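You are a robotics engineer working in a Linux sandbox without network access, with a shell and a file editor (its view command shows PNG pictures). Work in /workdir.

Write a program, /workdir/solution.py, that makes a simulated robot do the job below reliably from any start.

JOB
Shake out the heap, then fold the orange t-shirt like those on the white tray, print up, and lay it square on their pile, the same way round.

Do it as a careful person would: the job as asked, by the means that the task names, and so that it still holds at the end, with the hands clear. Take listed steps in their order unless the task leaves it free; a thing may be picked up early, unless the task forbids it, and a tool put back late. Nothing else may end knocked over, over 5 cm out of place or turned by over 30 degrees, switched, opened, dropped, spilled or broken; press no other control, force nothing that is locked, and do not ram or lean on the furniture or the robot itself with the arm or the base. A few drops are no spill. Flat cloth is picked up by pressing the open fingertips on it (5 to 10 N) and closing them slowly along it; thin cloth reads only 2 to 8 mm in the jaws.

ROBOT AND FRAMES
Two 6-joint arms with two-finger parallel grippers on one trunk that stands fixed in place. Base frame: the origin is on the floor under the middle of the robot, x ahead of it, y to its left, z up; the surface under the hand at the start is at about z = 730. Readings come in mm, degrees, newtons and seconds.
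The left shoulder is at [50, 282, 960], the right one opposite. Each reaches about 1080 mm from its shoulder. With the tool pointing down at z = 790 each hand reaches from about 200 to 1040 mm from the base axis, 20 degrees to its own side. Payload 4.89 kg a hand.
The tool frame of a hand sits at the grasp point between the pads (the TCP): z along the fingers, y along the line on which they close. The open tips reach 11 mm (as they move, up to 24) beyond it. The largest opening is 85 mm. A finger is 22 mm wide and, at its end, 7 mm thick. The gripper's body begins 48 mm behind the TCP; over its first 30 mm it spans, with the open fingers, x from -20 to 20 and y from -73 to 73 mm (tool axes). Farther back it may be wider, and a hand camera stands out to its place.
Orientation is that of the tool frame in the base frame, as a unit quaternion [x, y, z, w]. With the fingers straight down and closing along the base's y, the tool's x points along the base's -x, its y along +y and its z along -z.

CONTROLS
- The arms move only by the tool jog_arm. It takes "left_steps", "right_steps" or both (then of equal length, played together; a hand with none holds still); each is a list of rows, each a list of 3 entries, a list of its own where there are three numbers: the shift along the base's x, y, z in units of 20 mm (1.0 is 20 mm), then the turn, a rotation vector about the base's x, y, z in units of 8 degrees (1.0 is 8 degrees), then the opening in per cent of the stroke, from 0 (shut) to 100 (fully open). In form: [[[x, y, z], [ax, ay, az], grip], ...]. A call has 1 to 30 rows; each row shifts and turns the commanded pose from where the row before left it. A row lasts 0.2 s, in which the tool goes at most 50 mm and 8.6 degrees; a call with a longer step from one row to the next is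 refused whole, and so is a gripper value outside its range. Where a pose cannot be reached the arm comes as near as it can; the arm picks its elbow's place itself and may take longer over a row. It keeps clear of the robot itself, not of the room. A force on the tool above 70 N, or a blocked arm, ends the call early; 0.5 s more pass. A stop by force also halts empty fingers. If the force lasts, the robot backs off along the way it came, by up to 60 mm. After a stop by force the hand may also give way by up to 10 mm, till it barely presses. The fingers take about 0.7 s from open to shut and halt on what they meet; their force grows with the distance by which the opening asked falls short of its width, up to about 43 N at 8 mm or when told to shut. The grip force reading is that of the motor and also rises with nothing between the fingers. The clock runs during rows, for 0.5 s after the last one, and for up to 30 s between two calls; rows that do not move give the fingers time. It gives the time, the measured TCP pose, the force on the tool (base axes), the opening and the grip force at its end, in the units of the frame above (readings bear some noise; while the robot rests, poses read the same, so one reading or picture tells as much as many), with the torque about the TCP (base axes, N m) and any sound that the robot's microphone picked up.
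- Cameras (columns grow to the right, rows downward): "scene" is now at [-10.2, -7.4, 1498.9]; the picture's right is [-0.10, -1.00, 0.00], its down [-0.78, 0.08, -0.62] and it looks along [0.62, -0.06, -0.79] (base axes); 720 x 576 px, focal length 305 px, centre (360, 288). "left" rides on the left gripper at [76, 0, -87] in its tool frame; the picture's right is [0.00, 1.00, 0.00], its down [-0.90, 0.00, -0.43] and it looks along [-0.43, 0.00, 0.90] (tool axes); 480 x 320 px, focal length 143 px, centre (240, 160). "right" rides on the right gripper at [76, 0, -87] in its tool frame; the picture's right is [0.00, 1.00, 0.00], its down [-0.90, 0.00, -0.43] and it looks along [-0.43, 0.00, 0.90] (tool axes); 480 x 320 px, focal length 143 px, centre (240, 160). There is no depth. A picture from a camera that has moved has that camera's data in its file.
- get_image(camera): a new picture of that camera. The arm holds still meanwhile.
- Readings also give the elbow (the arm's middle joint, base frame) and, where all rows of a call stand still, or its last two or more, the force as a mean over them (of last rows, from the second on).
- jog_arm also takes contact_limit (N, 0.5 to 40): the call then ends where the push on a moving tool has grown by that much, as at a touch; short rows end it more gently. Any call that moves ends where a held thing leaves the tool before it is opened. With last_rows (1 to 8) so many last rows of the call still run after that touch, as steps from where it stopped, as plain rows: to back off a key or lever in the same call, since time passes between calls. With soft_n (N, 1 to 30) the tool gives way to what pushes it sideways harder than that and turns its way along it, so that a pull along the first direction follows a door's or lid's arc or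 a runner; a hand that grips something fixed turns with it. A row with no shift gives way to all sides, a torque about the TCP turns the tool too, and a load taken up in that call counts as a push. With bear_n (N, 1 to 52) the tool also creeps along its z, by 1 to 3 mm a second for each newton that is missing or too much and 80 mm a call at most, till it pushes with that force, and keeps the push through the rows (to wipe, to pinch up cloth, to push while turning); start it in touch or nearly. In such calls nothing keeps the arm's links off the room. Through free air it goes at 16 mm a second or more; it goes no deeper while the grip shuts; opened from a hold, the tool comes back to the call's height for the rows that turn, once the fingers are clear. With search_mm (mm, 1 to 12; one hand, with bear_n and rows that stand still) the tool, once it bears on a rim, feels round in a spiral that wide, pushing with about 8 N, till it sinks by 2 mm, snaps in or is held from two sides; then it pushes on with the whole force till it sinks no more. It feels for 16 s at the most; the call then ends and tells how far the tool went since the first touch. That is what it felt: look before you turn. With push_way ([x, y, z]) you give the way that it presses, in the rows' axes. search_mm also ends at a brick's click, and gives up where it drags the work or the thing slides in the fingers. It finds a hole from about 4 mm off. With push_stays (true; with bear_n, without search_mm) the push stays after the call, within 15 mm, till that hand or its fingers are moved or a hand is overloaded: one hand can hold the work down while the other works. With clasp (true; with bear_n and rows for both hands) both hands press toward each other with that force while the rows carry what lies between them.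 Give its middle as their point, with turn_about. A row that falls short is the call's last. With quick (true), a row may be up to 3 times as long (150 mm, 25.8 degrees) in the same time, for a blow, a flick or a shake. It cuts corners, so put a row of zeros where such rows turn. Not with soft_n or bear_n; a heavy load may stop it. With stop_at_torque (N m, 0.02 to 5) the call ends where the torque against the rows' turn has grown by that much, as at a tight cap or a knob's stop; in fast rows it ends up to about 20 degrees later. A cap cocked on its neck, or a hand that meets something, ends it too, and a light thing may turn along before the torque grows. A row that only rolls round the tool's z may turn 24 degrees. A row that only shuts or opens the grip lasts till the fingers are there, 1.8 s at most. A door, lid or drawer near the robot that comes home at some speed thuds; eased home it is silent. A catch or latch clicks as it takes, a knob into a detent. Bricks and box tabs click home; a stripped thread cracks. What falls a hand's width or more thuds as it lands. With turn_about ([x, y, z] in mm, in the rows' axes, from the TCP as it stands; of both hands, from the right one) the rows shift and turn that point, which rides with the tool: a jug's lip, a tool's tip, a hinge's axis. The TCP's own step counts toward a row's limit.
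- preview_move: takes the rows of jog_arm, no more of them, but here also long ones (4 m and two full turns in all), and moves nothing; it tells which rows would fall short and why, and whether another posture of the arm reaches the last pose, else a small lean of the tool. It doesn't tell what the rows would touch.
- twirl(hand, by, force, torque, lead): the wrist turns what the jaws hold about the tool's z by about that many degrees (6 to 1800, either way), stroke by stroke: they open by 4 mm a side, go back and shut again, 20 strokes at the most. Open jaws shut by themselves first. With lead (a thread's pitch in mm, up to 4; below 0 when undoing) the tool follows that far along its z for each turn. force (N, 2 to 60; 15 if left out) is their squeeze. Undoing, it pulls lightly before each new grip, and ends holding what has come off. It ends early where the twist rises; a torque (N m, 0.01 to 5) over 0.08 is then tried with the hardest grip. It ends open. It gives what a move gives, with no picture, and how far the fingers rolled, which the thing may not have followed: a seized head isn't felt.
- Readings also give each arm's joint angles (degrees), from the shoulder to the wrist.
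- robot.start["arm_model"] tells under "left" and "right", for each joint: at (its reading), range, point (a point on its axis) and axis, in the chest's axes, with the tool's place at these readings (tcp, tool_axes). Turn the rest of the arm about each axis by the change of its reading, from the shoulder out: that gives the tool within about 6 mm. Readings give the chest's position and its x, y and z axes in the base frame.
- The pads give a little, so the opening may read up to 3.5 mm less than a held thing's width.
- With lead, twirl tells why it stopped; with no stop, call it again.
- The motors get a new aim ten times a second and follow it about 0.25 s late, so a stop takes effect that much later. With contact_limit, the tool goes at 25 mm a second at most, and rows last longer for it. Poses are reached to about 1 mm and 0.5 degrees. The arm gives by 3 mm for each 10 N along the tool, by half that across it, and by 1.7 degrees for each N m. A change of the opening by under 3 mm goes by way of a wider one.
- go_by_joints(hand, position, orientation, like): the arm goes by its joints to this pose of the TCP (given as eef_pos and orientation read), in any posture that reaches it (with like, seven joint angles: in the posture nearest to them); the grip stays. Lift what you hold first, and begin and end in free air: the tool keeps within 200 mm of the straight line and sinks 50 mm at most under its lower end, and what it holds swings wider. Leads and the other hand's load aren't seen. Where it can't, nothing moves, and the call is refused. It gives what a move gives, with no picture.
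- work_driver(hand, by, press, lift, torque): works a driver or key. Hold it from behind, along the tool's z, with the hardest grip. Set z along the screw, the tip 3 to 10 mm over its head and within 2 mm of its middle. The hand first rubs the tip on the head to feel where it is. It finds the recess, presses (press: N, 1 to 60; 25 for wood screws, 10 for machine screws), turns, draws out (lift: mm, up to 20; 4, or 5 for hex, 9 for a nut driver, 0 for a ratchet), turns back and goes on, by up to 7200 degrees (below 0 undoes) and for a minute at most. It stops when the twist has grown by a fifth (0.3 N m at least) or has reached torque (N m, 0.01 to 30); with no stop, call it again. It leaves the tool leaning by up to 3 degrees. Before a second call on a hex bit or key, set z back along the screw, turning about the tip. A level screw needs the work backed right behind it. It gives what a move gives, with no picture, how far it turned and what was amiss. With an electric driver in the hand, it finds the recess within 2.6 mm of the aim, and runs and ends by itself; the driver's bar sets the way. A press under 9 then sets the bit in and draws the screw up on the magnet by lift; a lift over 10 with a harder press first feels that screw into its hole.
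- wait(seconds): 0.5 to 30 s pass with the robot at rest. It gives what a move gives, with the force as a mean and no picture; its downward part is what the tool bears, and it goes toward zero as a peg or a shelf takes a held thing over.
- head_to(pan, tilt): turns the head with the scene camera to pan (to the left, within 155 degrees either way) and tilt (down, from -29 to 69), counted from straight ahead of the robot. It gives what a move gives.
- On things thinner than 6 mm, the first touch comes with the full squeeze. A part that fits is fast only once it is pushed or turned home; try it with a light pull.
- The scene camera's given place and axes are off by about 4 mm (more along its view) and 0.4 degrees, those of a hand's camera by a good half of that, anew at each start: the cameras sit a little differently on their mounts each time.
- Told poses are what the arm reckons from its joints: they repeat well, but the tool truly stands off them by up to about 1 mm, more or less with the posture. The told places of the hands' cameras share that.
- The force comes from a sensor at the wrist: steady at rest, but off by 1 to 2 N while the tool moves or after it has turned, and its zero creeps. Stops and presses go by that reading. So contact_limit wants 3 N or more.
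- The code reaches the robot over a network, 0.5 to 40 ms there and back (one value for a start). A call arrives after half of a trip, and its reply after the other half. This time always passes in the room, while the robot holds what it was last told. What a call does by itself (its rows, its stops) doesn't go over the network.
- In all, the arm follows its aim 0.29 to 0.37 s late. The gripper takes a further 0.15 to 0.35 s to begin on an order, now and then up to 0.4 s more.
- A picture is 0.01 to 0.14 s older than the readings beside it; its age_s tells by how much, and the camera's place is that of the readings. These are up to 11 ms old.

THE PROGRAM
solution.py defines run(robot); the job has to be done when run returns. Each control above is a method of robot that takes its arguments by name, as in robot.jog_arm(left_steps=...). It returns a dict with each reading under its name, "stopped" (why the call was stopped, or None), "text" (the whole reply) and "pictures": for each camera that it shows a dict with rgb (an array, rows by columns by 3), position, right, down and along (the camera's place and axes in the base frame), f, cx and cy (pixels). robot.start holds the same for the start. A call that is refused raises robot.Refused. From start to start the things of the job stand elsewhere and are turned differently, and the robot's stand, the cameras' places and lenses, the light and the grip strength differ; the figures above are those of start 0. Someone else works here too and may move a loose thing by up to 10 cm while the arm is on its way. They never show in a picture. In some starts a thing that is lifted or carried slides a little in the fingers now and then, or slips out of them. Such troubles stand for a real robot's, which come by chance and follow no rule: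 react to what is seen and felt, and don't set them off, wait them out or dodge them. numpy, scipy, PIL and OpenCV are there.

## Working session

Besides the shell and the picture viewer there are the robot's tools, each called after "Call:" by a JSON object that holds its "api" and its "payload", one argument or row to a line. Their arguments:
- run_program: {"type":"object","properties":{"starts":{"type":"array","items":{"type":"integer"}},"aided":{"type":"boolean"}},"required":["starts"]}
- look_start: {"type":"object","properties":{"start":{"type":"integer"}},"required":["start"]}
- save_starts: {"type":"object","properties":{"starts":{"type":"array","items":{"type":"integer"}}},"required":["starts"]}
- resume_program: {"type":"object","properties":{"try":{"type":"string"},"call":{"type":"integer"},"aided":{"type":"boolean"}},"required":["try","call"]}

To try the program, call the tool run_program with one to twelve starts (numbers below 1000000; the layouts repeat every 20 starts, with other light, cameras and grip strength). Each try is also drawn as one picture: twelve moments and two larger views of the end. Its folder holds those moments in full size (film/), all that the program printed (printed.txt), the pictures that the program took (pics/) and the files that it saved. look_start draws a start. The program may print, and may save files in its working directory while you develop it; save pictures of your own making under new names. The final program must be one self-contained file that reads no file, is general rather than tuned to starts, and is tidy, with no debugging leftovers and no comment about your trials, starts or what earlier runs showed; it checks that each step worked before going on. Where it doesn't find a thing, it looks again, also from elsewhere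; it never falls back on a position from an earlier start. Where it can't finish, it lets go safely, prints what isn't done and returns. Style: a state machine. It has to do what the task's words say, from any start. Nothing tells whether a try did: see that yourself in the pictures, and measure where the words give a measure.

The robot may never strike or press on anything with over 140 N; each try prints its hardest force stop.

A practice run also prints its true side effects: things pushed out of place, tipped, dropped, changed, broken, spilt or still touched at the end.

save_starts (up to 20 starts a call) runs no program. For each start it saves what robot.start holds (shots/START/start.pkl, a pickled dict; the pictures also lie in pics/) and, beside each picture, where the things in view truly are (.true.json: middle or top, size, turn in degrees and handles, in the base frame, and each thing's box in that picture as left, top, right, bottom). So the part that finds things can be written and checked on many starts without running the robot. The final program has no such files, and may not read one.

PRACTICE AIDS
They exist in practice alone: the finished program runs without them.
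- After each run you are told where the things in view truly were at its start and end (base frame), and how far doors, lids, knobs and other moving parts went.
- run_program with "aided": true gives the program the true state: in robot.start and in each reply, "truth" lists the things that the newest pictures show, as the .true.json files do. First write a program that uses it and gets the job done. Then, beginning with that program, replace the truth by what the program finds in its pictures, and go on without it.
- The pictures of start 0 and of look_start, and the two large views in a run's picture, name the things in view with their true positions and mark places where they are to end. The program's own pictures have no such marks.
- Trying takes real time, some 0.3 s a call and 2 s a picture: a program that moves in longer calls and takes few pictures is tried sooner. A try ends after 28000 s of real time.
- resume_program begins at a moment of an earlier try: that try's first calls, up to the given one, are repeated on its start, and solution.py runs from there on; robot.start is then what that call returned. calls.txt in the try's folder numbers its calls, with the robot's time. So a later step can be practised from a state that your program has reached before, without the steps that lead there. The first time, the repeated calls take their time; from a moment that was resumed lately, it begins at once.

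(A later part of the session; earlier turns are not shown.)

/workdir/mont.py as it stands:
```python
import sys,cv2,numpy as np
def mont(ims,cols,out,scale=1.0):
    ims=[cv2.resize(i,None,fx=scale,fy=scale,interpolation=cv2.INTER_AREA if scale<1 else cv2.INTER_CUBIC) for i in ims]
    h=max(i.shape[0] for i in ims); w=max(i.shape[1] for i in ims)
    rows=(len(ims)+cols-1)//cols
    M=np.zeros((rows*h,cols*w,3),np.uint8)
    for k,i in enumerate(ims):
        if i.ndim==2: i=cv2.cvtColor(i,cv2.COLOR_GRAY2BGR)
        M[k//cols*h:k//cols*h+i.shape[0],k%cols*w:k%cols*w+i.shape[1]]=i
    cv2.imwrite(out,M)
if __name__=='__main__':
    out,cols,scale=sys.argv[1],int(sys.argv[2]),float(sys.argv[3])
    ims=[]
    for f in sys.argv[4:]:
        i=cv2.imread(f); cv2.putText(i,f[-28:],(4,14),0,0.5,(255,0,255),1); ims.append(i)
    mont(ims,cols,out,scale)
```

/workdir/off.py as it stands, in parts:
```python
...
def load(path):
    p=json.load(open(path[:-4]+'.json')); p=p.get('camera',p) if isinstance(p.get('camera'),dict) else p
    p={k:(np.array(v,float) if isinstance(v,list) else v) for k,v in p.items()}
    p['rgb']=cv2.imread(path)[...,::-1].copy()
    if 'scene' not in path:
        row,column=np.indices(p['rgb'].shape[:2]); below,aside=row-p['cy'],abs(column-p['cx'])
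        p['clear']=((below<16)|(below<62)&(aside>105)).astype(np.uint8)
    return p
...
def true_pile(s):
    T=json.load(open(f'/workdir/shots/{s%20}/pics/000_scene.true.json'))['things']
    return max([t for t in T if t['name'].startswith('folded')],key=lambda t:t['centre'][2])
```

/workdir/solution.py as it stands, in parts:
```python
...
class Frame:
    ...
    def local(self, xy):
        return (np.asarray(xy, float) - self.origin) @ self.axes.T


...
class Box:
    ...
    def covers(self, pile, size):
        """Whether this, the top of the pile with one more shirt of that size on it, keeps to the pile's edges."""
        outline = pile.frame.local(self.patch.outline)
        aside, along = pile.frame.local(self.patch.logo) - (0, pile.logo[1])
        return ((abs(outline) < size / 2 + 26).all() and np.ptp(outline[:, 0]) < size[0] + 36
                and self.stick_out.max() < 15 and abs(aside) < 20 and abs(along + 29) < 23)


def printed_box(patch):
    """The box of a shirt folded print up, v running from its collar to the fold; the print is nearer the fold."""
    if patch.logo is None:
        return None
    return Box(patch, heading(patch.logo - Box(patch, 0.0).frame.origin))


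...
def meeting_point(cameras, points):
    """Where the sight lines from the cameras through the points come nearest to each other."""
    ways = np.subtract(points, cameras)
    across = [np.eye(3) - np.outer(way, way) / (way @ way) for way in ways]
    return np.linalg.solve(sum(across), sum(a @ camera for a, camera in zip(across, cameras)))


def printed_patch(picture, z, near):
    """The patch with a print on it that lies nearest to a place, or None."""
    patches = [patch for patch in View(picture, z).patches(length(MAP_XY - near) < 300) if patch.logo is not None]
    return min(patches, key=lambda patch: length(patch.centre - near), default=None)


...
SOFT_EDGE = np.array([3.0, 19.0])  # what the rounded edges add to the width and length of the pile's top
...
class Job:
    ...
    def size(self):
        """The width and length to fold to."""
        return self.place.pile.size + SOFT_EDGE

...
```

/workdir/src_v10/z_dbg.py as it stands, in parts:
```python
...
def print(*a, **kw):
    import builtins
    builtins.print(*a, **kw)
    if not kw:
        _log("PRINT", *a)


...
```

Call:
{"api": "run_program", "payload": {
  "starts": [162,163,164,165,166,167,168,169,170,175,186,187]
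}}

```text
start 162: the program ran to its end; ended at 263 s after 137 calls; force stops 0; side effects: none; picture: runs/045_start162/film.png
truly, at the start (base frame, mm): orange club t-shirt middle [656.0, 0.0, 765.0], its own corners (two of the hem, then the upper outer ends) [[737.0, -4.0, 732.0], [661.0, -23.0, 731.0], [639.0, 98.0, 731.0], [717.0, -73.0, 733.0]], the middle of its top edge [565.0, 53.0, 731.0], 17% lying open; folded orange t-shirt middle [517.0, -320.0, 786.0], turned -114.0 degrees; folded orange t-shirt middle [516.0, -327.0, 765.0], turned -112.0 degrees; folded orange t-shirt middle [524.0, -322.0, 744.0], turned -115.0 degrees; gray shirt tote middle [899.0, -473.0, 772.0], turned 75.0 degrees; white shirt tray middle [520.0, -325.0, 735.0], turned -114.0 degrees
truly, at the end (base frame, mm): orange club t-shirt middle [507.0, -314.0, 809.0], its own corners (two of the hem, then the upper outer ends) [[594.0, -307.0, 811.0], [560.0, -387.0, 809.0], [541.0, -342.0, 801.0], [550.0, -293.0, 812.0]], the middle of its top edge [627.0, -366.0, 797.0], 30% lying open; folded orange t-shirt middle [516.0, -320.0, 786.0], turned -114.0 degrees; folded orange t-shirt middle [516.0, -327.0, 765.0], turned -112.0 degrees; folded orange t-shirt middle [524.0, -322.0, 744.0], turned -115.0 degrees; white shirt tray middle [520.0, -325.0, 735.0], turned -114.0 degrees
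Done: the shirt is folded and lies square on the pile.

start 163: the program ran to its end; ended at 252 s after 137 calls; force stops 0; side effects: none; picture: runs/045_start163/film.png
truly, at the start (base frame, mm): orange club t-shirt middle [556.0, -50.0, 765.0], its own corners (two of the hem, then the upper outer ends) [[637.0, -55.0, 732.0], [561.0, -73.0, 731.0], [539.0, 48.0, 731.0], [617.0, -123.0, 733.0]], the middle of its top edge [465.0, 3.0, 731.0], 17% lying open; gray shirt tote middle [831.0, -478.0, 772.0], turned 96.0 degrees; folded orange t-shirt middle [404.0, -320.0, 786.0], turned -75.0 degrees; folded orange t-shirt middle [410.0, -321.0, 765.0], turned -73.0 degrees; folded orange t-shirt middle [414.0, -313.0, 744.0], turned -76.0 degrees; white shirt tray middle [409.0, -322.0, 735.0], turned -75.0 degrees
truly, at the end (base frame, mm): orange club t-shirt middle [406.0, -323.0, 809.0], its own corners (two of the hem, then the upper outer ends) [[478.0, -255.0, 805.0], [490.0, -346.0, 812.0], [442.0, -317.0, 809.0], [450.0, -307.0, 803.0]], the middle of its top edge [528.0, -287.0, 787.0], 30% lying open; folded orange t-shirt middle [404.0, -320.0, 786.0], turned -75.0 degrees; folded orange t-shirt middle [410.0, -321.0, 765.0], turned -73.0 degrees; folded orange t-shirt middle [414.0, -313.0, 744.0], turned -76.0 degrees; white shirt tray middle [409.0, -322.0, 735.0], turned -75.0 degrees
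Done: the shirt is folded and lies square on the pile.

start 164: the program ran to its end; ended at 591 s after 316 calls; force stops 0; side effects: none; picture: runs/045_start164/film.png
truly, at the start (base frame, mm): orange club t-shirt middle [574.0, 20.0, 765.0], its own corners (two of the hem, then the upper outer ends) [[493.0, 25.0, 732.0], [569.0, 43.0, 731.0], [591.0, -78.0, 731.0], [513.0, 93.0, 733.0]], the middle of its top edge [665.0, -33.0, 731.0], 17% lying open; folded orange t-shirt middle [421.0, -310.0, 786.0], turned -71.0 degrees; folded orange t-shirt middle [428.0, -314.0, 765.0], turned -70.0 degrees; folded orange t-shirt middle [431.0, -304.0, 744.0], turned -73.0 degrees; white shirt tray middle [427.0, -311.0, 735.0], turned -71.0 degrees; gray shirt tote middle [821.0, -487.0, 772.0], turned 91.0 degrees
truly, at the end (base frame, mm): orange club t-shirt middle [412.0, -315.0, 809.0], its own corners (two of the hem, then the upper outer ends) [[495.0, -244.0, 807.0], [503.0, -323.0, 808.0], [469.0, -360.0, 804.0], [431.0, -303.0, 807.0]], the middle of its top edge [533.0, -266.0, 796.0], 29% lying open; folded orange t-shirt middle [421.0, -310.0, 786.0], turned -71.0 degrees; folded orange t-shirt middle [427.0, -314.0, 765.0], turned -70.0 degrees; folded orange t-shirt middle [431.0, -304.0, 744.0], turned -72.0 degrees; white shirt tray middle [426.0, -311.0, 735.0], turned -71.0 degrees
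Done: the shirt is folded and lies square on the pile.

start 165: the program ran to its end; ended at 302 s after 167 calls; force stops 0; side effects: none; picture: runs/045_start165/film.png
truly, at the start (base frame, mm): orange club t-shirt middle [574.0, 20.0, 765.0], its own corners (two of the hem, then the upper outer ends) [[493.0, 25.0, 732.0], [569.0, 43.0, 731.0], [591.0, -78.0, 731.0], [513.0, 93.0, 733.0]], the middle of its top edge [665.0, -33.0, 731.0], 17% lying open; folded orange t-shirt middle [376.0, -357.0, 786.0], turned -100.0 degrees; folded orange t-shirt middle [377.0, -371.0, 765.0], turned -99.0 degrees; folded orange t-shirt middle [384.0, -367.0, 744.0], turned -102.0 degrees; white shirt tray middle [380.0, -361.0, 735.0], turned -100.0 degrees
truly, at the end (base frame, mm): orange club t-shirt middle [364.0, -357.0, 808.0], its own corners (two of the hem, then the upper outer ends) [[447.0, -324.0, 805.0], [447.0, -448.0, 803.0], [398.0, -398.0, 801.0], [403.0, -312.0, 807.0]], the middle of its top edge [492.0, -375.0, 797.0], 30% lying open; folded orange t-shirt middle [376.0, -357.0, 786.0], turned -100.0 degrees; folded orange t-shirt middle [377.0, -371.0, 765.0], turned -99.0 degrees; folded orange t-shirt middle [384.0, -367.0, 744.0], turned -102.0 degrees; white shirt tray middle [380.0, -361.0, 735.0], turned -100.0 degrees
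Done: the shirt is folded and lies square on the pile.

start 166: the program ran to its end; ended at 281 s after 158 calls; force stops 0; side effects: none; picture: runs/045_start166/film.png
truly, at the start (base frame, mm): orange club t-shirt middle [574.0, 20.0, 765.0], its own corners (two of the hem, then the upper outer ends) [[493.0, 25.0, 732.0], [569.0, 43.0, 731.0], [591.0, -78.0, 731.0], [513.0, 93.0, 733.0]], the middle of its top edge [665.0, -33.0, 731.0], 17% lying open; folded orange t-shirt middle [378.0, -304.0, 786.0], turned -82.0 degrees; folded orange t-shirt middle [385.0, -305.0, 765.0], turned -81.0 degrees; folded orange t-shirt middle [390.0, -299.0, 744.0], turned -84.0 degrees; white shirt tray middle [383.0, -307.0, 735.0], turned -83.0 degrees
truly, at the end (base frame, mm): orange club t-shirt middle [363.0, -309.0, 809.0], its own corners (two of the hem, then the upper outer ends) [[444.0, -258.0, 805.0], [457.0, -345.0, 805.0], [389.0, -330.0, 801.0], [408.0, -341.0, 824.0]], the middle of its top edge [486.0, -283.0, 799.0], 29% lying open; folded orange t-shirt middle [378.0, -304.0, 786.0], turned -82.0 degrees; folded orange t-shirt middle [385.0, -305.0, 765.0], turned -81.0 degrees; folded orange t-shirt middle [390.0, -299.0, 744.0], turned -84.0 degrees; white shirt tray middle [383.0, -307.0, 735.0], turned -83.0 degrees
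Done: the shirt is folded and lies square on the pile.

start 167: the program ran to its end; ended at 257 s after 139 calls; force stops 0; side effects: none; picture: runs/045_start167/film.png
truly, at the start (base frame, mm): orange club t-shirt middle [674.0, -80.0, 765.0], its own corners (two of the hem, then the upper outer ends) [[593.0, -75.0, 732.0], [669.0, -57.0, 731.0], [691.0, -178.0, 731.0], [613.0, -7.0, 733.0]], the middle of its top edge [765.0, -133.0, 731.0], 17% lying open; folded orange t-shirt middle [490.0, -389.0, 786.0], turned -70.0 degrees; folded orange t-shirt middle [496.0, -394.0, 765.0], turned -69.0 degrees; folded orange t-shirt middle [500.0, -384.0, 744.0], turned -71.0 degrees; white shirt tray middle [495.0, -390.0, 735.0], turned -70.0 degrees
truly, at the end (base frame, mm): orange club t-shirt middle [483.0, -397.0, 809.0], its own corners (two of the hem, then the upper outer ends) [[535.0, -318.0, 812.0], [562.0, -400.0, 805.0], [541.0, -406.0, 804.0], [535.0, -395.0, 817.0]], the middle of its top edge [602.0, -352.0, 798.0], 30% lying open; folded orange t-shirt middle [490.0, -389.0, 786.0], turned -70.0 degrees; folded orange t-shirt middle [496.0, -394.0, 765.0], turned -69.0 degrees; folded orange t-shirt middle [500.0, -384.0, 744.0], turned -71.0 degrees; white shirt tray middle [495.0, -390.0, 735.0], turned -70.0 degrees
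Done: the shirt is folded and lies square on the pile.

start 168: the program ran to its end; ended at 571 s after 318 calls; force stops 0; side effects: none; picture: runs/045_start168/film.png
truly, at the start (base frame, mm): orange club t-shirt middle [556.0, 0.0, 765.0], its own corners (two of the hem, then the upper outer ends) [[637.0, -4.0, 732.0], [561.0, -23.0, 731.0], [539.0, 98.0, 731.0], [617.0, -73.0, 733.0]], the middle of its top edge [465.0, 53.0, 731.0], 17% lying open; folded orange t-shirt middle [386.0, -367.0, 786.0], turned -73.0 degrees; folded orange t-shirt middle [392.0, -369.0, 765.0], turned -72.0 degrees; gray shirt tote middle [793.0, -467.0, 772.0], turned 76.0 degrees; folded orange t-shirt middle [396.0, -359.0, 744.0], turned -75.0 degrees; white shirt tray middle [391.0, -368.0, 735.0], turned -73.0 degrees
truly, at the end (base frame, mm): orange club t-shirt middle [384.0, -374.0, 810.0], its own corners (two of the hem, then the upper outer ends) [[451.0, -271.0, 801.0], [469.0, -392.0, 809.0], [428.0, -368.0, 810.0], [435.0, -366.0, 815.0]], the middle of its top edge [505.0, -335.0, 794.0], 30% lying open; folded orange t-shirt middle [385.0, -367.0, 786.0], turned -73.0 degrees; folded orange t-shirt middle [392.0, -369.0, 765.0], turned -72.0 degrees; folded orange t-shirt middle [396.0, -359.0, 744.0], turned -75.0 degrees; white shirt tray middle [391.0, -368.0, 735.0], turned -73.0 degrees
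shake_out: the controller broke the call off; the robot may have moved
Done: the shirt is folded and lies square on the pile.

start 169: the program ran to its end; ended at 251 s after 140 calls; force stops 0; side effects: none; picture: runs/045_start169/film.png
truly, at the start (base frame, mm): orange club t-shirt middle [574.0, 20.0, 765.0], its own corners (two of the hem, then the upper outer ends) [[493.0, 25.0, 732.0], [569.0, 43.0, 731.0], [591.0, -78.0, 731.0], [513.0, 93.0, 733.0]], the middle of its top edge [665.0, -33.0, 731.0], 17% lying open; folded orange t-shirt middle [372.0, -366.0, 786.0], turned -84.0 degrees; folded orange t-shirt middle [378.0, -367.0, 765.0], turned -82.0 degrees; gray shirt tote middle [822.0, -393.0, 772.0], turned 98.0 degrees; folded orange t-shirt middle [384.0, -362.0, 744.0], turned -85.0 degrees; white shirt tray middle [377.0, -369.0, 735.0], turned -84.0 degrees
truly, at the end (base frame, mm): orange club t-shirt middle [366.0, -374.0, 808.0], its own corners (two of the hem, then the upper outer ends) [[445.0, -301.0, 815.0], [468.0, -431.0, 803.0], [399.0, -449.0, 806.0], [412.0, -370.0, 807.0]], the middle of its top edge [493.0, -363.0, 795.0], 30% lying open; folded orange t-shirt middle [372.0, -366.0, 786.0], turned -84.0 degrees; folded orange t-shirt middle [378.0, -367.0, 765.0], turned -82.0 degrees; folded orange t-shirt middle [384.0, -362.0, 744.0], turned -85.0 degrees; white shirt tray middle [377.0, -369.0, 735.0], turned -84.0 degrees
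Done: the shirt is folded and lies square on the pile.

start 170: the program ran to its end; ended at 258 s after 140 calls; force stops 0; side effects: none; picture: runs/045_start170/film.png
truly, at the start (base frame, mm): orange club t-shirt middle [574.0, 20.0, 765.0], its own corners (two of the hem, then the upper outer ends) [[493.0, 25.0, 732.0], [569.0, 43.0, 731.0], [591.0, -78.0, 731.0], [513.0, 93.0, 733.0]], the middle of its top edge [665.0, -33.0, 731.0], 17% lying open; folded orange t-shirt middle [398.0, -358.0, 786.0], turned -107.0 degrees; folded orange t-shirt middle [399.0, -371.0, 765.0], turned -105.0 degrees; folded orange t-shirt middle [406.0, -364.0, 744.0], turned -108.0 degrees; white shirt tray middle [402.0, -362.0, 735.0], turned -107.0 degrees; gray shirt tote middle [816.0, -495.0, 772.0], turned 89.0 degrees
truly, at the end (base frame, mm): orange club t-shirt middle [390.0, -359.0, 809.0], its own corners (two of the hem, then the upper outer ends) [[476.0, -350.0, 812.0], [449.0, -424.0, 806.0], [424.0, -384.0, 801.0], [438.0, -334.0, 814.0]], the middle of its top edge [516.0, -398.0, 792.0], 31% lying open; folded orange t-shirt middle [398.0, -358.0, 786.0], turned -107.0 degrees; folded orange t-shirt middle [399.0, -370.0, 765.0], turned -105.0 degrees; folded orange t-shirt middle [406.0, -364.0, 744.0], turned -108.0 degrees; white shirt tray middle [402.0, -362.0, 735.0], turned -107.0 degrees
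Done: the shirt is folded and lies square on the pile.

start 175: the program ran to its end; ended at 251 s after 136 calls; force stops 0; side effects: none; picture: runs/045_start175/film.png
truly, at the start (base frame, mm): orange club t-shirt middle [674.0, 20.0, 765.0], its own corners (two of the hem, then the upper outer ends) [[593.0, 25.0, 732.0], [669.0, 43.0, 731.0], [691.0, -78.0, 731.0], [613.0, 93.0, 733.0]], the middle of its top edge [765.0, -33.0, 731.0], 17% lying open; folded orange t-shirt middle [524.0, -366.0, 786.0], turned -83.0 degrees; folded orange t-shirt middle [531.0, -367.0, 765.0], turned -81.0 degrees; folded orange t-shirt middle [536.0, -361.0, 744.0], turned -84.0 degrees; white shirt tray middle [529.0, -369.0, 735.0], turned -83.0 degrees; gray shirt tote middle [902.0, -437.0, 772.0], turned 96.0 degrees
truly, at the end (base frame, mm): orange club t-shirt middle [507.0, -375.0, 808.0], its own corners (two of the hem, then the upper outer ends) [[564.0, -319.0, 810.0], [561.0, -428.0, 807.0], [558.0, -393.0, 801.0], [532.0, -327.0, 811.0]], the middle of its top edge [642.0, -368.0, 800.0], 32% lying open; folded orange t-shirt middle [524.0, -366.0, 786.0], turned -83.0 degrees; folded orange t-shirt middle [531.0, -367.0, 765.0], turned -81.0 degrees; folded orange t-shirt middle [536.0, -361.0, 744.0], turned -84.0 degrees; white shirt tray middle [529.0, -369.0, 735.0], turned -83.0 degrees
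Done: the shirt is folded and lies square on the pile.

start 186: the program ran to its end; ended at 251 s after 140 calls; force stops 0; side effects: none; picture: runs/045_start186/film.png
truly, at the start (base frame, mm): orange club t-shirt middle [574.0, 20.0, 765.0], its own corners (two of the hem, then the upper outer ends) [[493.0, 25.0, 732.0], [569.0, 43.0, 731.0], [591.0, -78.0, 731.0], [513.0, 93.0, 733.0]], the middle of its top edge [665.0, -33.0, 731.0], 17% lying open; gray shirt tote middle [806.0, -444.0, 772.0], turned 84.0 degrees; folded orange t-shirt middle [378.0, -304.0, 786.0], turned -82.0 degrees; folded orange t-shirt middle [385.0, -305.0, 765.0], turned -81.0 degrees; folded orange t-shirt middle [390.0, -299.0, 744.0], turned -84.0 degrees; white shirt tray middle [383.0, -307.0, 735.0], turned -83.0 degrees
truly, at the end (base frame, mm): orange club t-shirt middle [374.0, -304.0, 809.0], its own corners (two of the hem, then the upper outer ends) [[459.0, -259.0, 805.0], [469.0, -339.0, 804.0], [413.0, -346.0, 805.0], [382.0, -268.0, 806.0]], the middle of its top edge [503.0, -287.0, 792.0], 29% lying open; folded orange t-shirt middle [378.0, -304.0, 786.0], turned -82.0 degrees; folded orange t-shirt middle [385.0, -305.0, 765.0], turned -81.0 degrees; folded orange t-shirt middle [390.0, -299.0, 744.0], turned -84.0 degrees; white shirt tray middle [383.0, -307.0, 735.0], turned -83.0 degrees
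Done: the shirt is folded and lies square on the pile.

start 187: the program ran to its end; ended at 287 s after 155 calls; force stops 0; side effects: none; picture: runs/045_start187/film.png
truly, at the start (base frame, mm): orange club t-shirt middle [674.0, -80.0, 765.0], its own corners (two of the hem, then the upper outer ends) [[593.0, -75.0, 732.0], [669.0, -57.0, 731.0], [691.0, -178.0, 731.0], [613.0, -7.0, 733.0]], the middle of its top edge [765.0, -133.0, 731.0], 17% lying open; folded orange t-shirt middle [490.0, -389.0, 786.0], turned -70.0 degrees; folded orange t-shirt middle [496.0, -394.0, 765.0], turned -69.0 degrees; folded orange t-shirt middle [500.0, -384.0, 744.0], turned -71.0 degrees; white shirt tray middle [495.0, -390.0, 735.0], turned -70.0 degrees
truly, at the end (base frame, mm): orange club t-shirt middle [477.0, -391.0, 808.0], its own corners (two of the hem, then the upper outer ends) [[538.0, -328.0, 802.0], [567.0, -427.0, 805.0], [533.0, -434.0, 810.0], [497.0, -338.0, 805.0]], the middle of its top edge [602.0, -343.0, 794.0], 31% lying open; folded orange t-shirt middle [490.0, -389.0, 786.0], turned -70.0 degrees; folded orange t-shirt middle [496.0, -394.0, 765.0], turned -69.0 degrees; folded orange t-shirt middle [500.0, -384.0, 744.0], turned -71.0 degrees; white shirt tray middle [495.0, -390.0, 735.0], turned -70.0 degrees
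Done: the shirt is folded and lies square on the pile.
```

```bash
cd /workdir; python3 fin.py 045; cp v/a.png v/fin045.png; python3 prof.py 045; python3 - <<'E'
import cv2,numpy as np,glob
from mont import mont
ims=[]
for d in sorted(glob.glob('/workdir/runs/045_start*')):
    f=sorted(glob.glob(d+'/pics/*_right.png'))[-2]
    im=cv2.resize(cv2.imread(f)[0:200,220:480],None,fx=1.6,fy=1.6,interpolation=cv2.INTER_CUBIC)
    cv2.putText(im,d[-3:],(3,14),0,0.5,(255,0,0),1); ims.append(im)
mont(ims,4,'/workdir/v/b.png',1.0)
E
python3 insp.py runs/045_start164 runs/045_start168; cat runs/045_start168/printed.txt; awk '{printf "%s:%s%s ", $1,$2,($4=="jog_arm"?"":"("substr($4,1,3)")")}' runs/045_start168/calls.txt; grep -v -E "jog_arm$|get_image$|preview_move$" runs/045_start168/calls.txt
```

```text
162 size 208 x 240 turn 1.0 out 4 u -113..105 v -116..131 logo -5 31
163 size 214 x 236 turn 3.5 out 8 u -112..115 v -131..111 logo 2 13
164 size 207 x 242 turn -2.0 out 7 u -105..111 v -122..128 logo -7 35
165 size 210 x 238 turn 0.0 out 9 u -109..113 v -118..129 logo -4 32
166 size 214 x 244 turn -1.0 out 7 u -110..114 v -115..136 logo 0 34
167 size 215 x 245 turn 0.5 out 4 u -108..113 v -127..122 logo 5 21
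168 size 218 x 240 turn -0.5 out 4 u -110..115 v -124..120 logo 11 17
169 size 223 x 242 turn 1.0 out 6 u -113..122 v -120..126 logo 10 28
170 size 221 x 251 turn -0.5 out 2 u -99..125 v -127..128 logo 9 19
175 size 220 x 256 turn 0.5 out 5 u -100..128 v -118..141 logo 13 25
186 size 204 x 240 turn -1.0 out 5 u -108..107 v -127..121 logo -3 24
187 size 210 x 247 turn -1.0 out 6 u -112..105 v -120..133 logo -7 23
045_start162 [101, 99, 100, 102, 103, 104] [102, 101, 101, 103, 103, 101] corners [[163, 472], [-161, 477]] gaps [7, 8, 10, 9] | pk w204 reach 98 111 logo -6
045_start163 [106, 103, 101, 100, 99, 97] [102, 102, 101, 100, 98, 98] corners [[168, 477], [-168, 477]] gaps [5, 4, 2, 4] | pk w203 reach 105 103 logo 0
045_start164 [103, 101, 101, 102, 100, 95] [102, 101, 101, 100, 100, 94] corners [[166, 473], [-165, 479]] gaps [2, 2, 8, 6] | pk w201 reach 92 112 logo -10
045_start164 [106, 104, 102, 102, 102, 100] [102, 103, 103, 102, 101, 102] corners [[169, 476], [-167, 479]] gaps [2, 2, 5, 4] | pk w199 reach 99 110 logo -5
045_start165 [103, 100, 102, 102, 100, 98] [106, 103, 103, 99, 97, 97] corners [[162, 478], [-161, 476]] gaps [6, 8, 8, 11] | pk w200 reach 100 105 logo -3
045_start166 [103, 102, 103, 101, 99, 98] [101, 101, 102, 102, 100, 99] corners [[164, 478], [-168, 478]] gaps [4, 6, 6, 4] | pk w200 reach 105 103 logo 0
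045_start167 [105, 102, 102, 103, 104, 103] [103, 103, 104, 103, 100, 98] corners [[156, 476], [-166, 467]] gaps [6, 6, 12, 12] | pk w207 reach 109 104 logo 2
045_start168 [106, 104, 103, 101, 99, 99] [102, 104, 104, 104, 101, 99] corners [[163, 479], [-165, 477]] gaps [5, 16, 8, 7] | pk w205 reach 116 102 logo 7
045_start169 [104, 102, 101, 99, 102, 103] [103, 102, 102, 101, 99, 100] corners [[167, 476], [-164, 479]] gaps [4, 6, 5, 6] | pk w201 reach 107 101 logo 2
045_start170 [106, 104, 105, 104, 101, 101] [104, 106, 106, 105, 99, 96] corners [[162, 474], [-165, 476]] gaps [4, 4, 10, 6] | pk w207 reach 106 109 logo -2
045_start175 [106, 105, 105, 105, 103, 104] [104, 106, 106, 106, 103, 101] corners [[162, 472], [-165, 473]] gaps [6, 8, 10, 8] | pk w209 reach 105 109 logo -1
045_start186 [101, 101, 102, 102, 98, 100] [101, 101, 100, 102, 102, 102] corners [[168, 476], [-160, 478]] gaps [4, 2, 4, 11] | pk w200 reach 100 106 logo -4
045_start187 [105, 105, 107, 107, 104, 105] [103, 105, 105, 105, 106, 105] corners [[164, 469], [-165, 476]] gaps [5, 5, 10, 8] | pk w209 reach 102 110 logo -4
38
shake_out: the controller broke the call off; the robot may have moved
Done: the shirt is folded and lies square on the pile.
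1:2.9 2:2.9(get) 3:5.9 4:5.9(get) 5:7.5 6:7.5(get) 7:10.6 8:10.6(get) 9:10.7(pre) 10:13.4 11:13.4(get) 12:13.4(get) 13:15.7 14:16.8 15:17.7 16:28.3 17:31.0 18:31.0(get) 19:34.1 20:34.1(get) 21:34.2(pre) 22:36.9 23:36.9(get) 24:36.9(get) 25:39.2 26:40.3 27:41.2 28:49.5 29:52.8 30:53.7 31:54.6 32:55.6 33:56.5 34:57.4 35:58.3 36:59.2 37:60.1 38:62.0 39:65.3 40:69.3 41:71.8 42:74.7 43:74.7(get) 44:77.7 45:77.7(get) 46:77.8(pre) 47:81.7 48:81.7(get) 49:81.8(get) 50:84.0 51:85.4 52:89.3 53:92.6 54:93.5 55:94.4 56:95.3 57:96.2 58:98.2 59:101.3 60:105.2 61:107.7 62:110.6 63:110.6(get) 64:113.6 65:113.6(get) 66:113.8(pre) 67:117.5 68:117.5(get) 69:117.5(get) 70:119.6 71:121.6 72:123.8 73:127.3 74:128.2 75:129.3 76:131.2 77:134.1 78:138.1 79:140.7 80:143.6 81:143.6(get) 82:146.7 83:146.7(get) 84:146.8(pre) 85:152.7 86:152.7(get) 87:152.7(get) 88:154.8 89:155.9 90:156.8 91:159.0 92:163.1 93:164.0 94:164.9 95:165.8 96:167.7 97:170.7 98:174.6 99:177.1 100:179.8 101:179.8(get) 102:182.9 103:182.9(get) 104:183.0(pre) 105:187.3 106:187.3(get) 107:187.3(get) 108:189.4 109:190.5 110:191.4 111:193.6 112:197.6 113:198.5 114:199.4 115:200.3 116:201.2 117:202.1 118:203.0 119:204.9 120:208.1 121:212.0 122:214.5 123:217.0 124:217.0(get) 125:220.0 126:220.0(get) 127:220.2(pre) 128:224.7 129:224.7(get) 130:224.7(get) 131:226.8 132:227.8 133:228.7 134:230.9 135:234.9 136:236.0 137:236.9 138:237.8 139:238.7 140:240.6 141:243.3 142:247.3 143:249.8 144:253.0 145:253.0(get) 146:256.1 147:256.1(get) 148:261.1 149:262.2 150:263.1 151:266.2 152:270.1 153:270.1(get) 154:273.1 155:273.1(get) 156:273.3(pre) 157:276.8 158:276.8(get) 159:276.8(get) 160:278.9 161:280.0 162:280.9 163:283.0 164:286.7 165:287.6 166:289.5 167:292.3 168:296.4 169:299.1 170:302.3 171:302.3(get) 172:305.3 173:305.3(get) 174:310.3 175:311.4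 176:312.3 177:313.2 178:316.3 179:320.2 180:320.2(get) 181:323.4 182:323.4(get) 183:328.8 184:328.8(get) 185:328.8(get) 186:330.9 187:332.0 188:332.9 189:335.8 190:339.1 191:339.1(get) 192:342.1 193:342.1(get) 194:347.3 195:347.3(get) 196:347.4(get) 197:348.8 198:349.9 199:350.8 200:353.5 201:356.7 202:356.7(get) 203:359.7 204:359.7(get) 205:359.9(pre) 206:363.0 207:363.0(get) 208:363.0(get) 209:365.1 210:366.2 211:367.1 212:369.3 213:372.8 214:373.7 215:374.6 216:376.5 217:379.4 218:383.3 219:385.9 220:388.4 221:388.4(get) 222:391.4 223:391.4(get) 224:391.5(pre) 225:396.0 226:396.0(get) 227:396.0(get) 228:398.1 229:399.2 230:400.1 231:402.9 232:406.8 233:407.9 234:408.8 235:410.9 236:413.6 237:417.9 238:420.4 239:423.7 240:423.7(get) 241:426.8 242:426.8(get) 243:431.8 244:432.9 245:433.8 246:436.9 247:440.9 248:440.9(get) 249:443.9 250:443.9(get) 251:449.5 252:449.5(get) 253:449.5(get) 254:451.6 255:452.6 256:453.5 257:456.5 258:459.6 259:459.6(get) 260:462.6 261:462.6(get) 262:467.8 263:467.8(get) 264:467.8(get) 265:469.9 266:471.0 267:471.9 268:474.6 269:477.7 270:477.7(get) 271:480.7 272:480.7(get) 273:484.4 274:484.4(get) 275:484.4(get) 276:486.7 277:487.8 278:488.7 279:490.8 280:494.1 281:496.4 282:498.9 283:498.9(get) 284:498.9(get) 285:501.2 286:502.3 287:503.2 288:506.0 289:509.4 290:511.7 291:514.3 292:514.3(get) 293:518.1 294:518.1(get) 295:523.7 296:524.8 297:525.7 298:527.8 299:532.7 300:534.7 301:538.0 302:538.0(get) 303:541.8 304:541.8(get) 305:547.3 306:548.4 307:550.6 308:556.5 309:556.5(get) 310:556.6(get) 311:560.8 312:562.7 313:566.6 314:566.6(get) 315:568.3 316:568.4(get) 317:571.4 
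```

View /workdir/v/fin045.png

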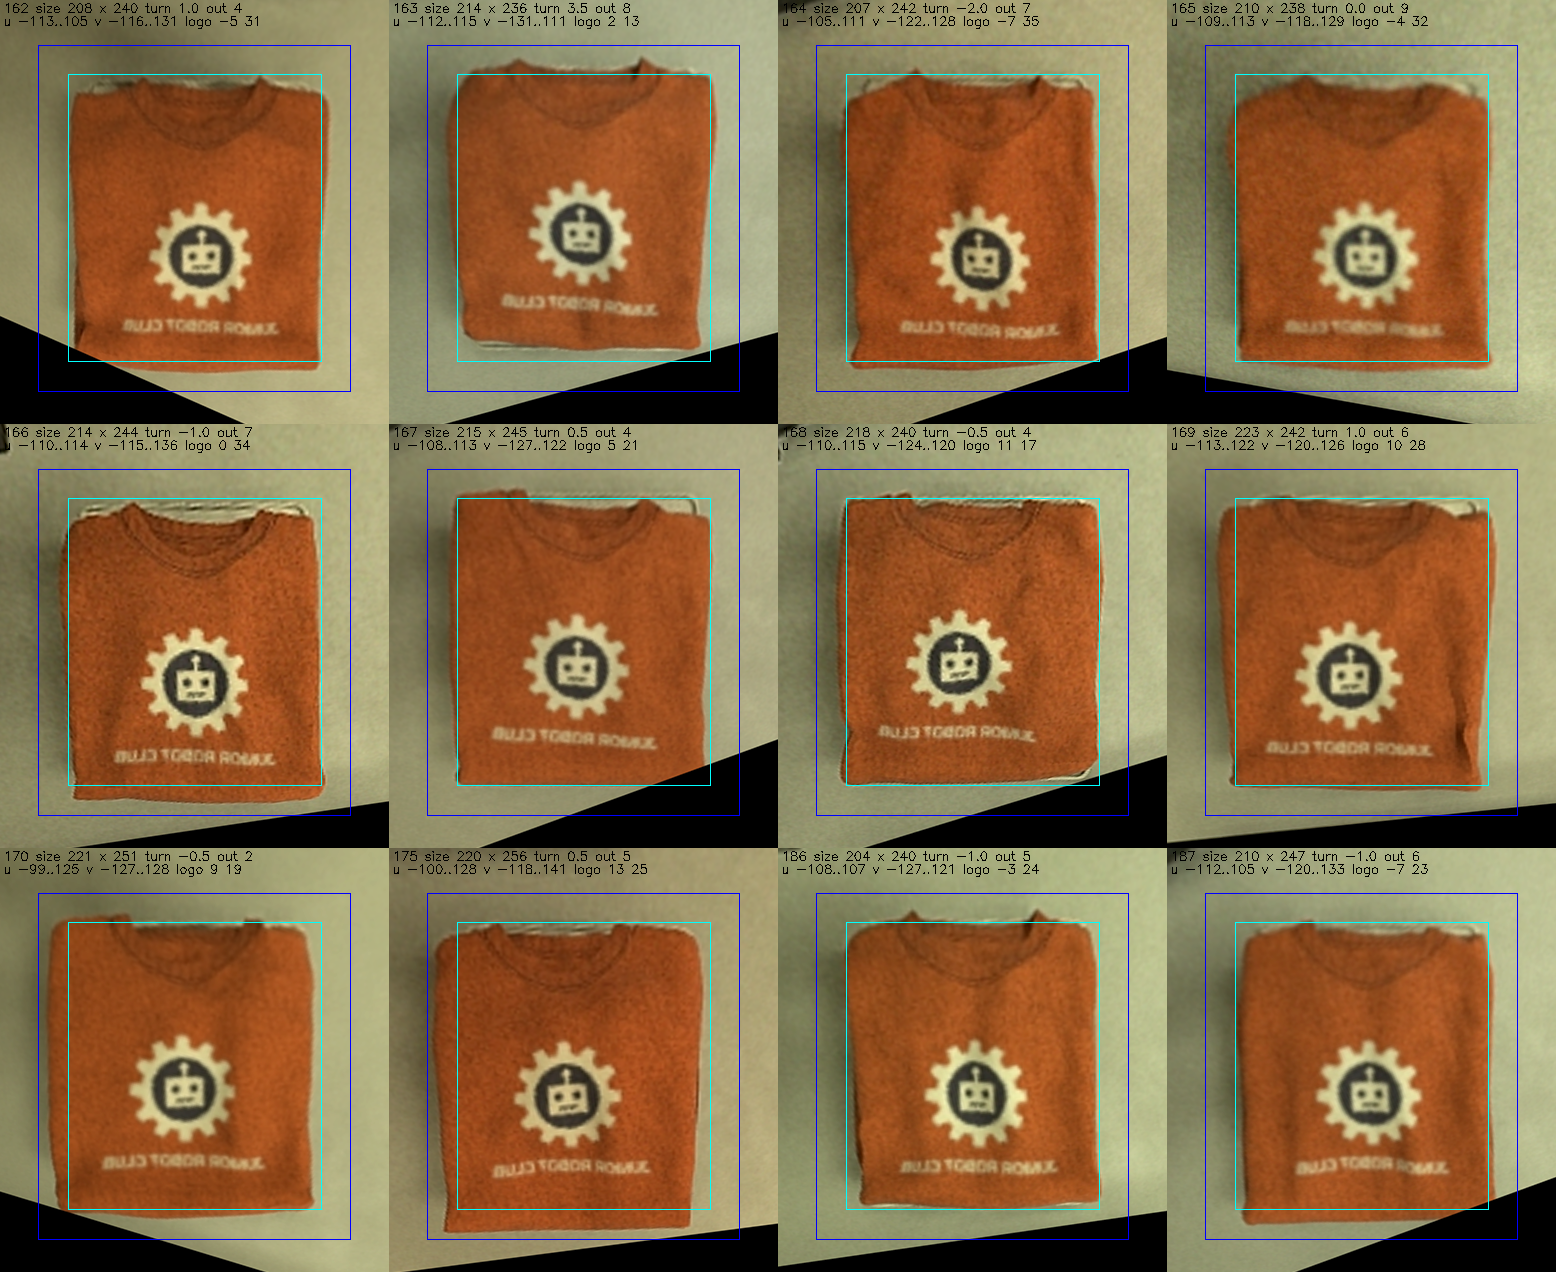

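View /workdir/v/b.png

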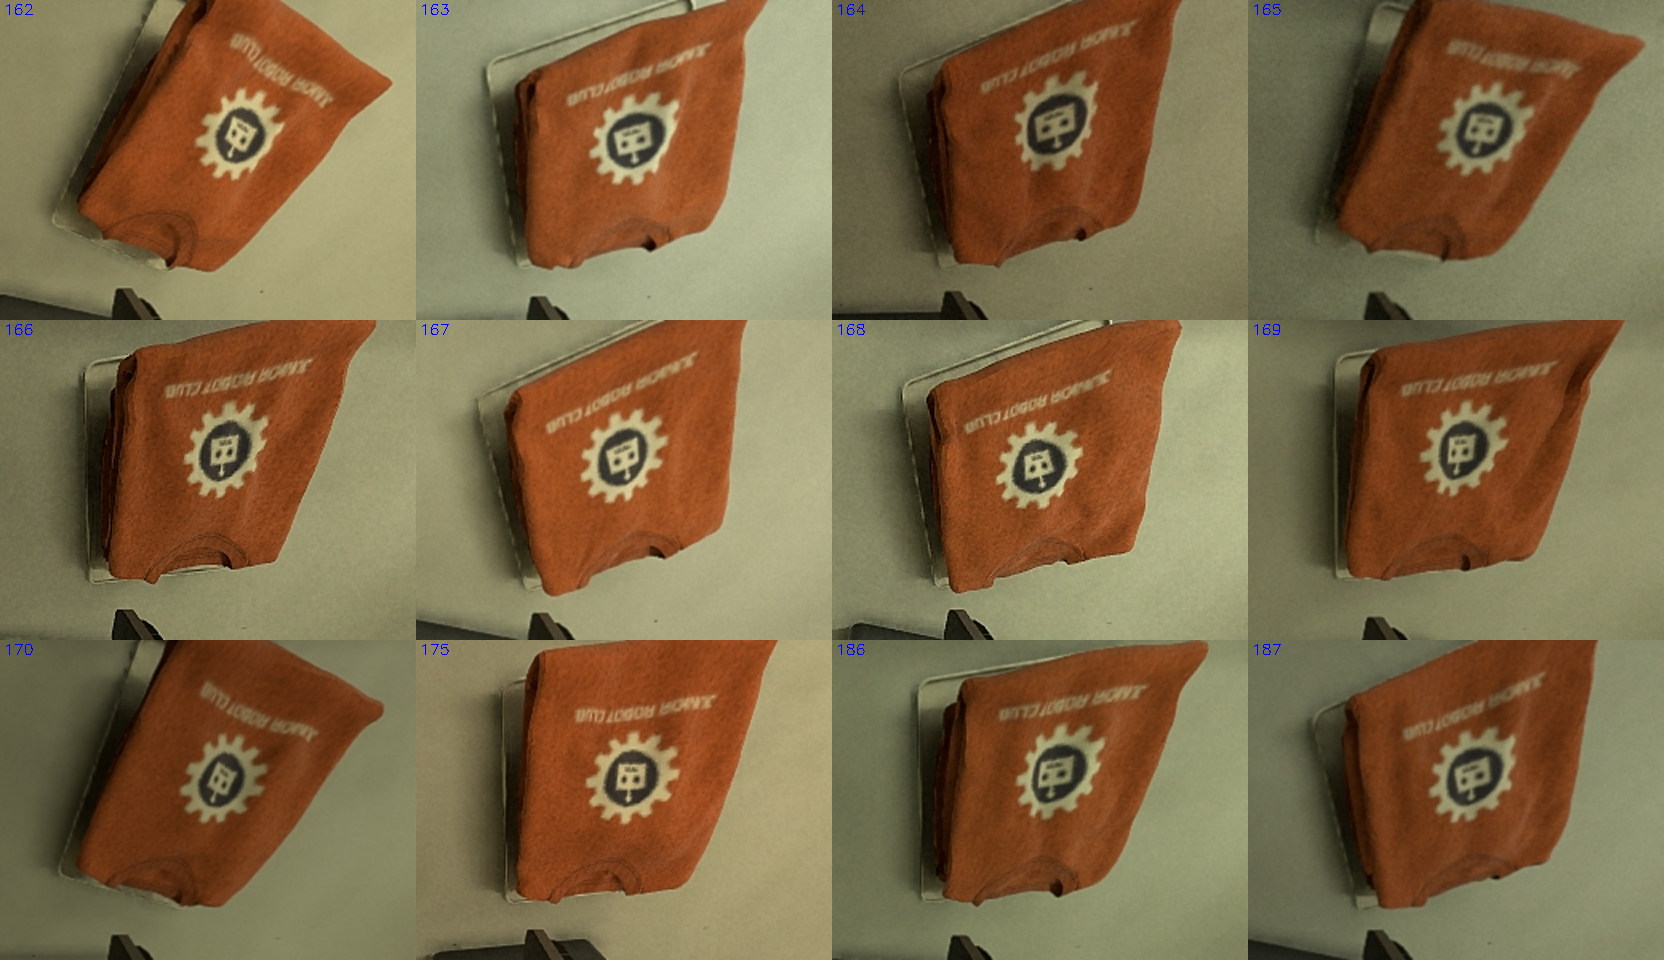

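View /workdir/v/a.png

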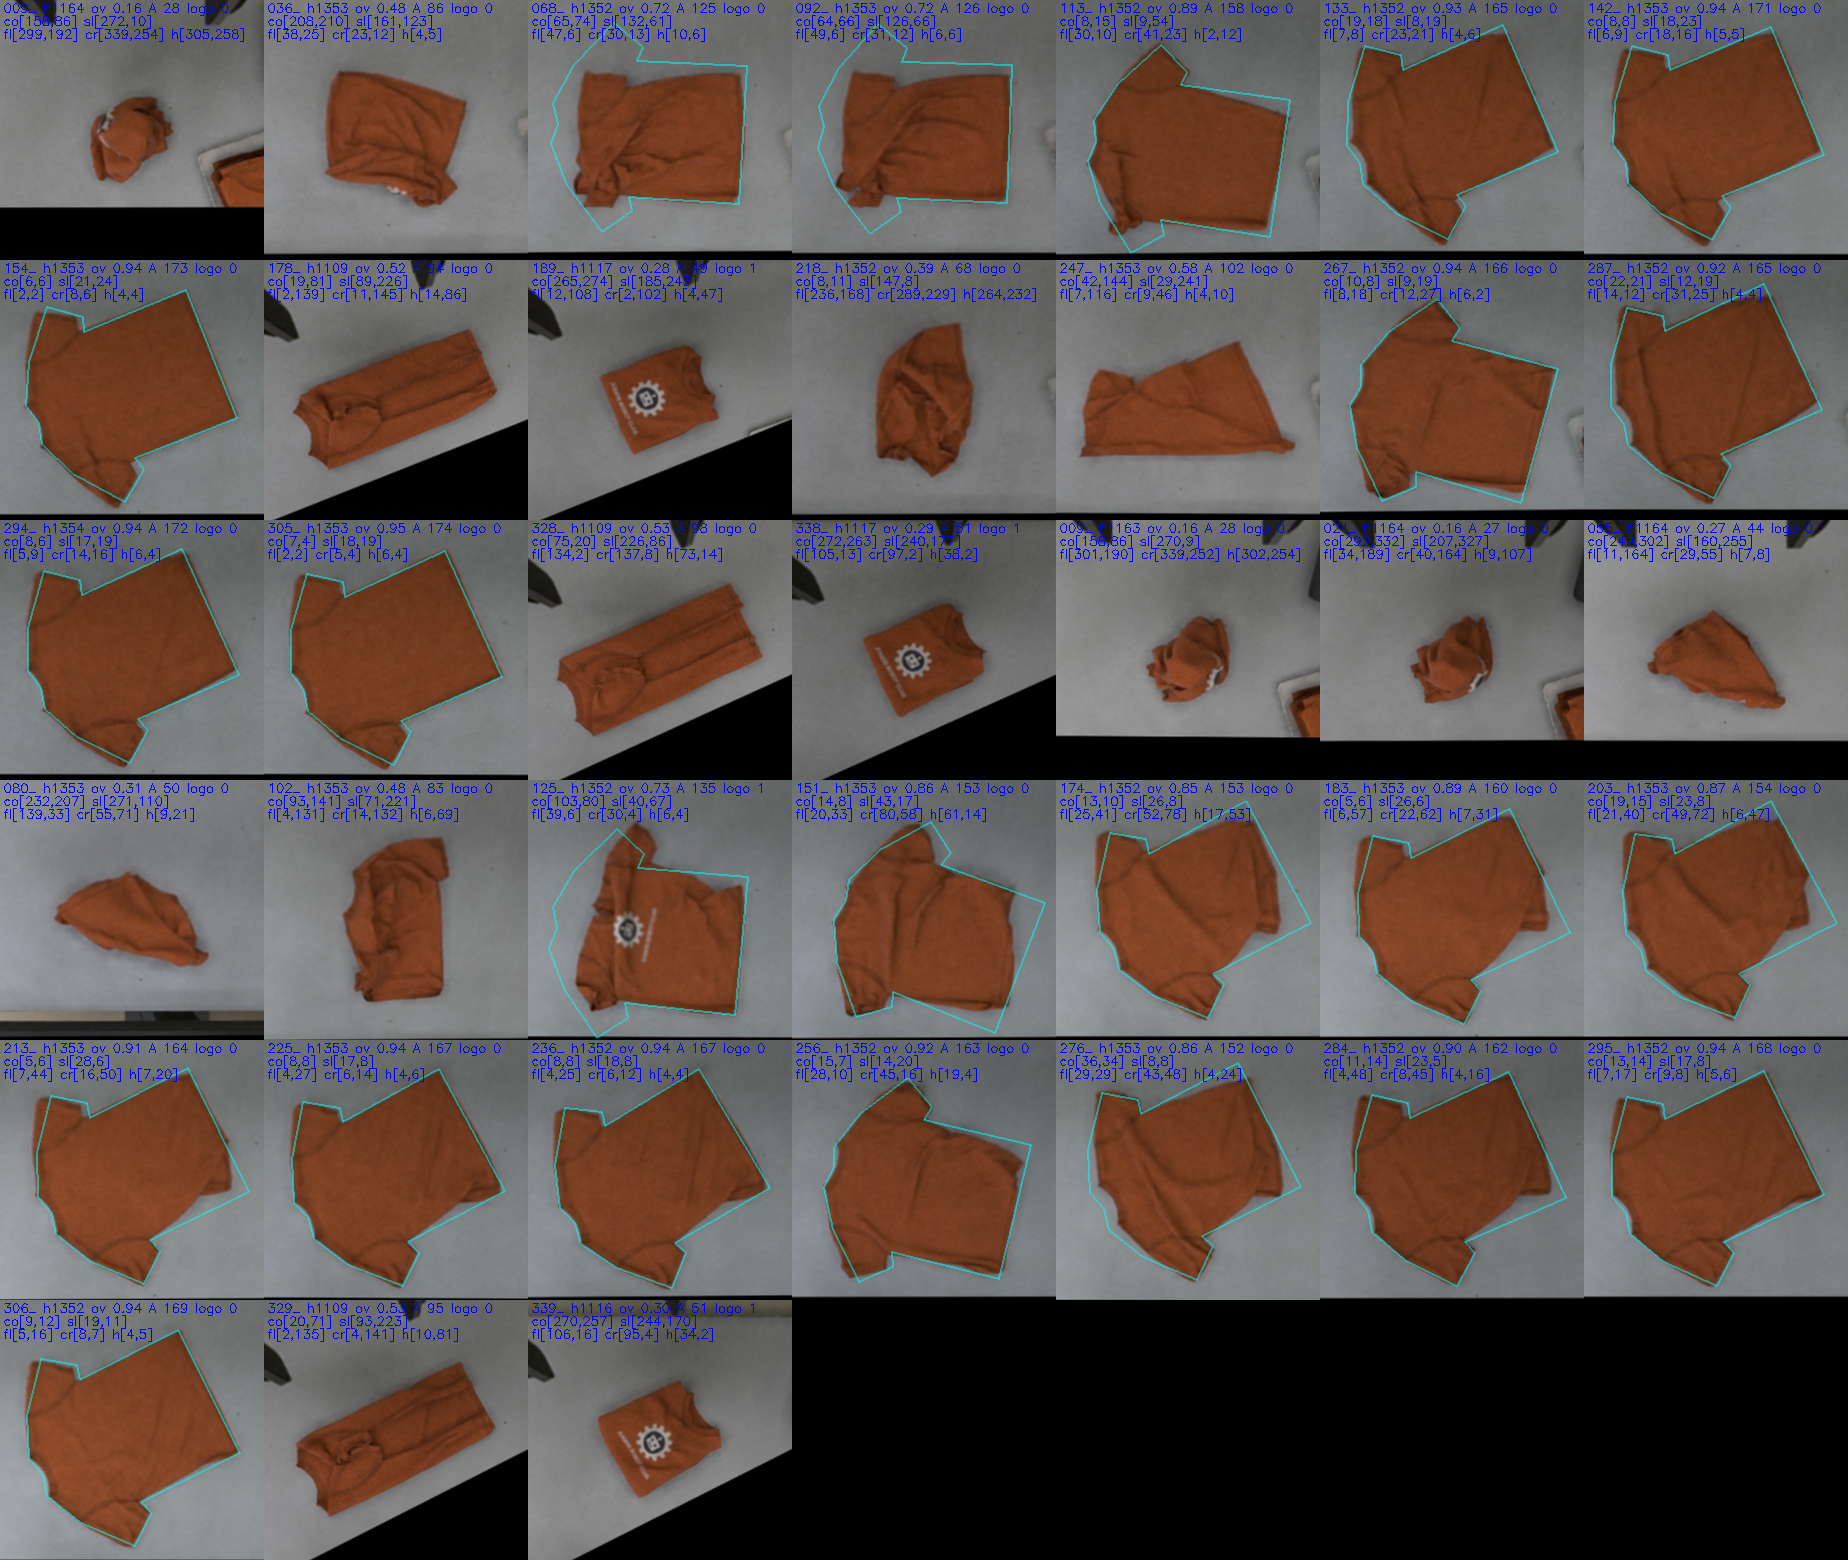

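```bash
cd /workdir; ls runs/045_start164/pics | grep png | awk -F_ '$1>=187 && $1<=220' | tr '\n' ' '; python3 pk.py 045 | grep -E "^(164|168)"; python3 - <<'E'
from off import *
d='runs/045_start164/pics/'
fs=[f for f in sorted(glob.glob(d+'*_right.png')) if 189<int(f.split('/')[-1][:3])<218]
s=164; near=np.array(true_pile(s)['centre'][:2])
R=[f for f in sorted(glob.glob(d+'*_right.png')) if int(f.split('/')[-1][:3])>2][:2]
def meas(R,z):
    P=[load(f) for f in R]; z=meeting_point([p['position'] for p in P],[[*printed_patch(p,z,near).logo,z] for p in P])[2]
    return printed_box(printed_patch(P[1],z-8,near)),z
pile,z0=meas(R,790); print(fs)
if len(fs)>=2:
    top,z=meas(fs[-2:],z0); size=pile.size+SOFT_EDGE; o=pile.frame.local(top.patch.outline)
    print('dz',z-z0,'beyond',abs(o).max(0)-size/2,'wide',np.ptp(o[:,0])-size[0],'out',top.stick_out,'logo',pile.frame.local(top.patch.logo)-(0,pile.logo[1]),top.covers(pile,size))
E
cmp solution.py final_v11.py && cmp solution.py runs/045_start187/solution.py && cmp solution.py runs/044_start150/solution.py && echo "final file = tested file"; grep -n "^import\|^from" solution.py
```

```text
187_scene.png 189_left.png 195_left.png 196_right.png 200_right.png 202_right.png 216_scene.png 218_left.png 164 pile 207 x 225 z789  pk 201 x 236 err -0.55 -0.18 -0.74 0.07 0.14 0.24 0.14 0.05 f 0.95 True
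164 pile 207 x 225 z789  pk 199 x 243 err -0.61 0.17 -0.39 0.20 0.35 0.40 0.38 0.19 f 0.95 True
168 pile 207 x 226 z788  pk 205 x 243 err -0.27 0.13 0.52 -0.35 0.45 0.32 0.46 0.18 f 0.91 True
['runs/045_start164/pics/196_right.png', 'runs/045_start164/pics/200_right.png', 'runs/045_start164/pics/202_right.png']
dz 31.86184768503074 beyond [18.6342789   0.71416957] wide 8.992900350425657 out [6.88046637 4.36506596 4.97536674 1.63747954] logo [-20.3424185  -18.18351345] False
final file = tested file
4:from the centre line and v runs from the top of the collar toward the hem.
6:import itertools
7:import math
9:import cv2
10:import numpy as np
11:from scipy.ndimage import gaussian_filter1d
12:from scipy.spatial import cKDTree
13:from scipy.spatial.transform import Rotation
```

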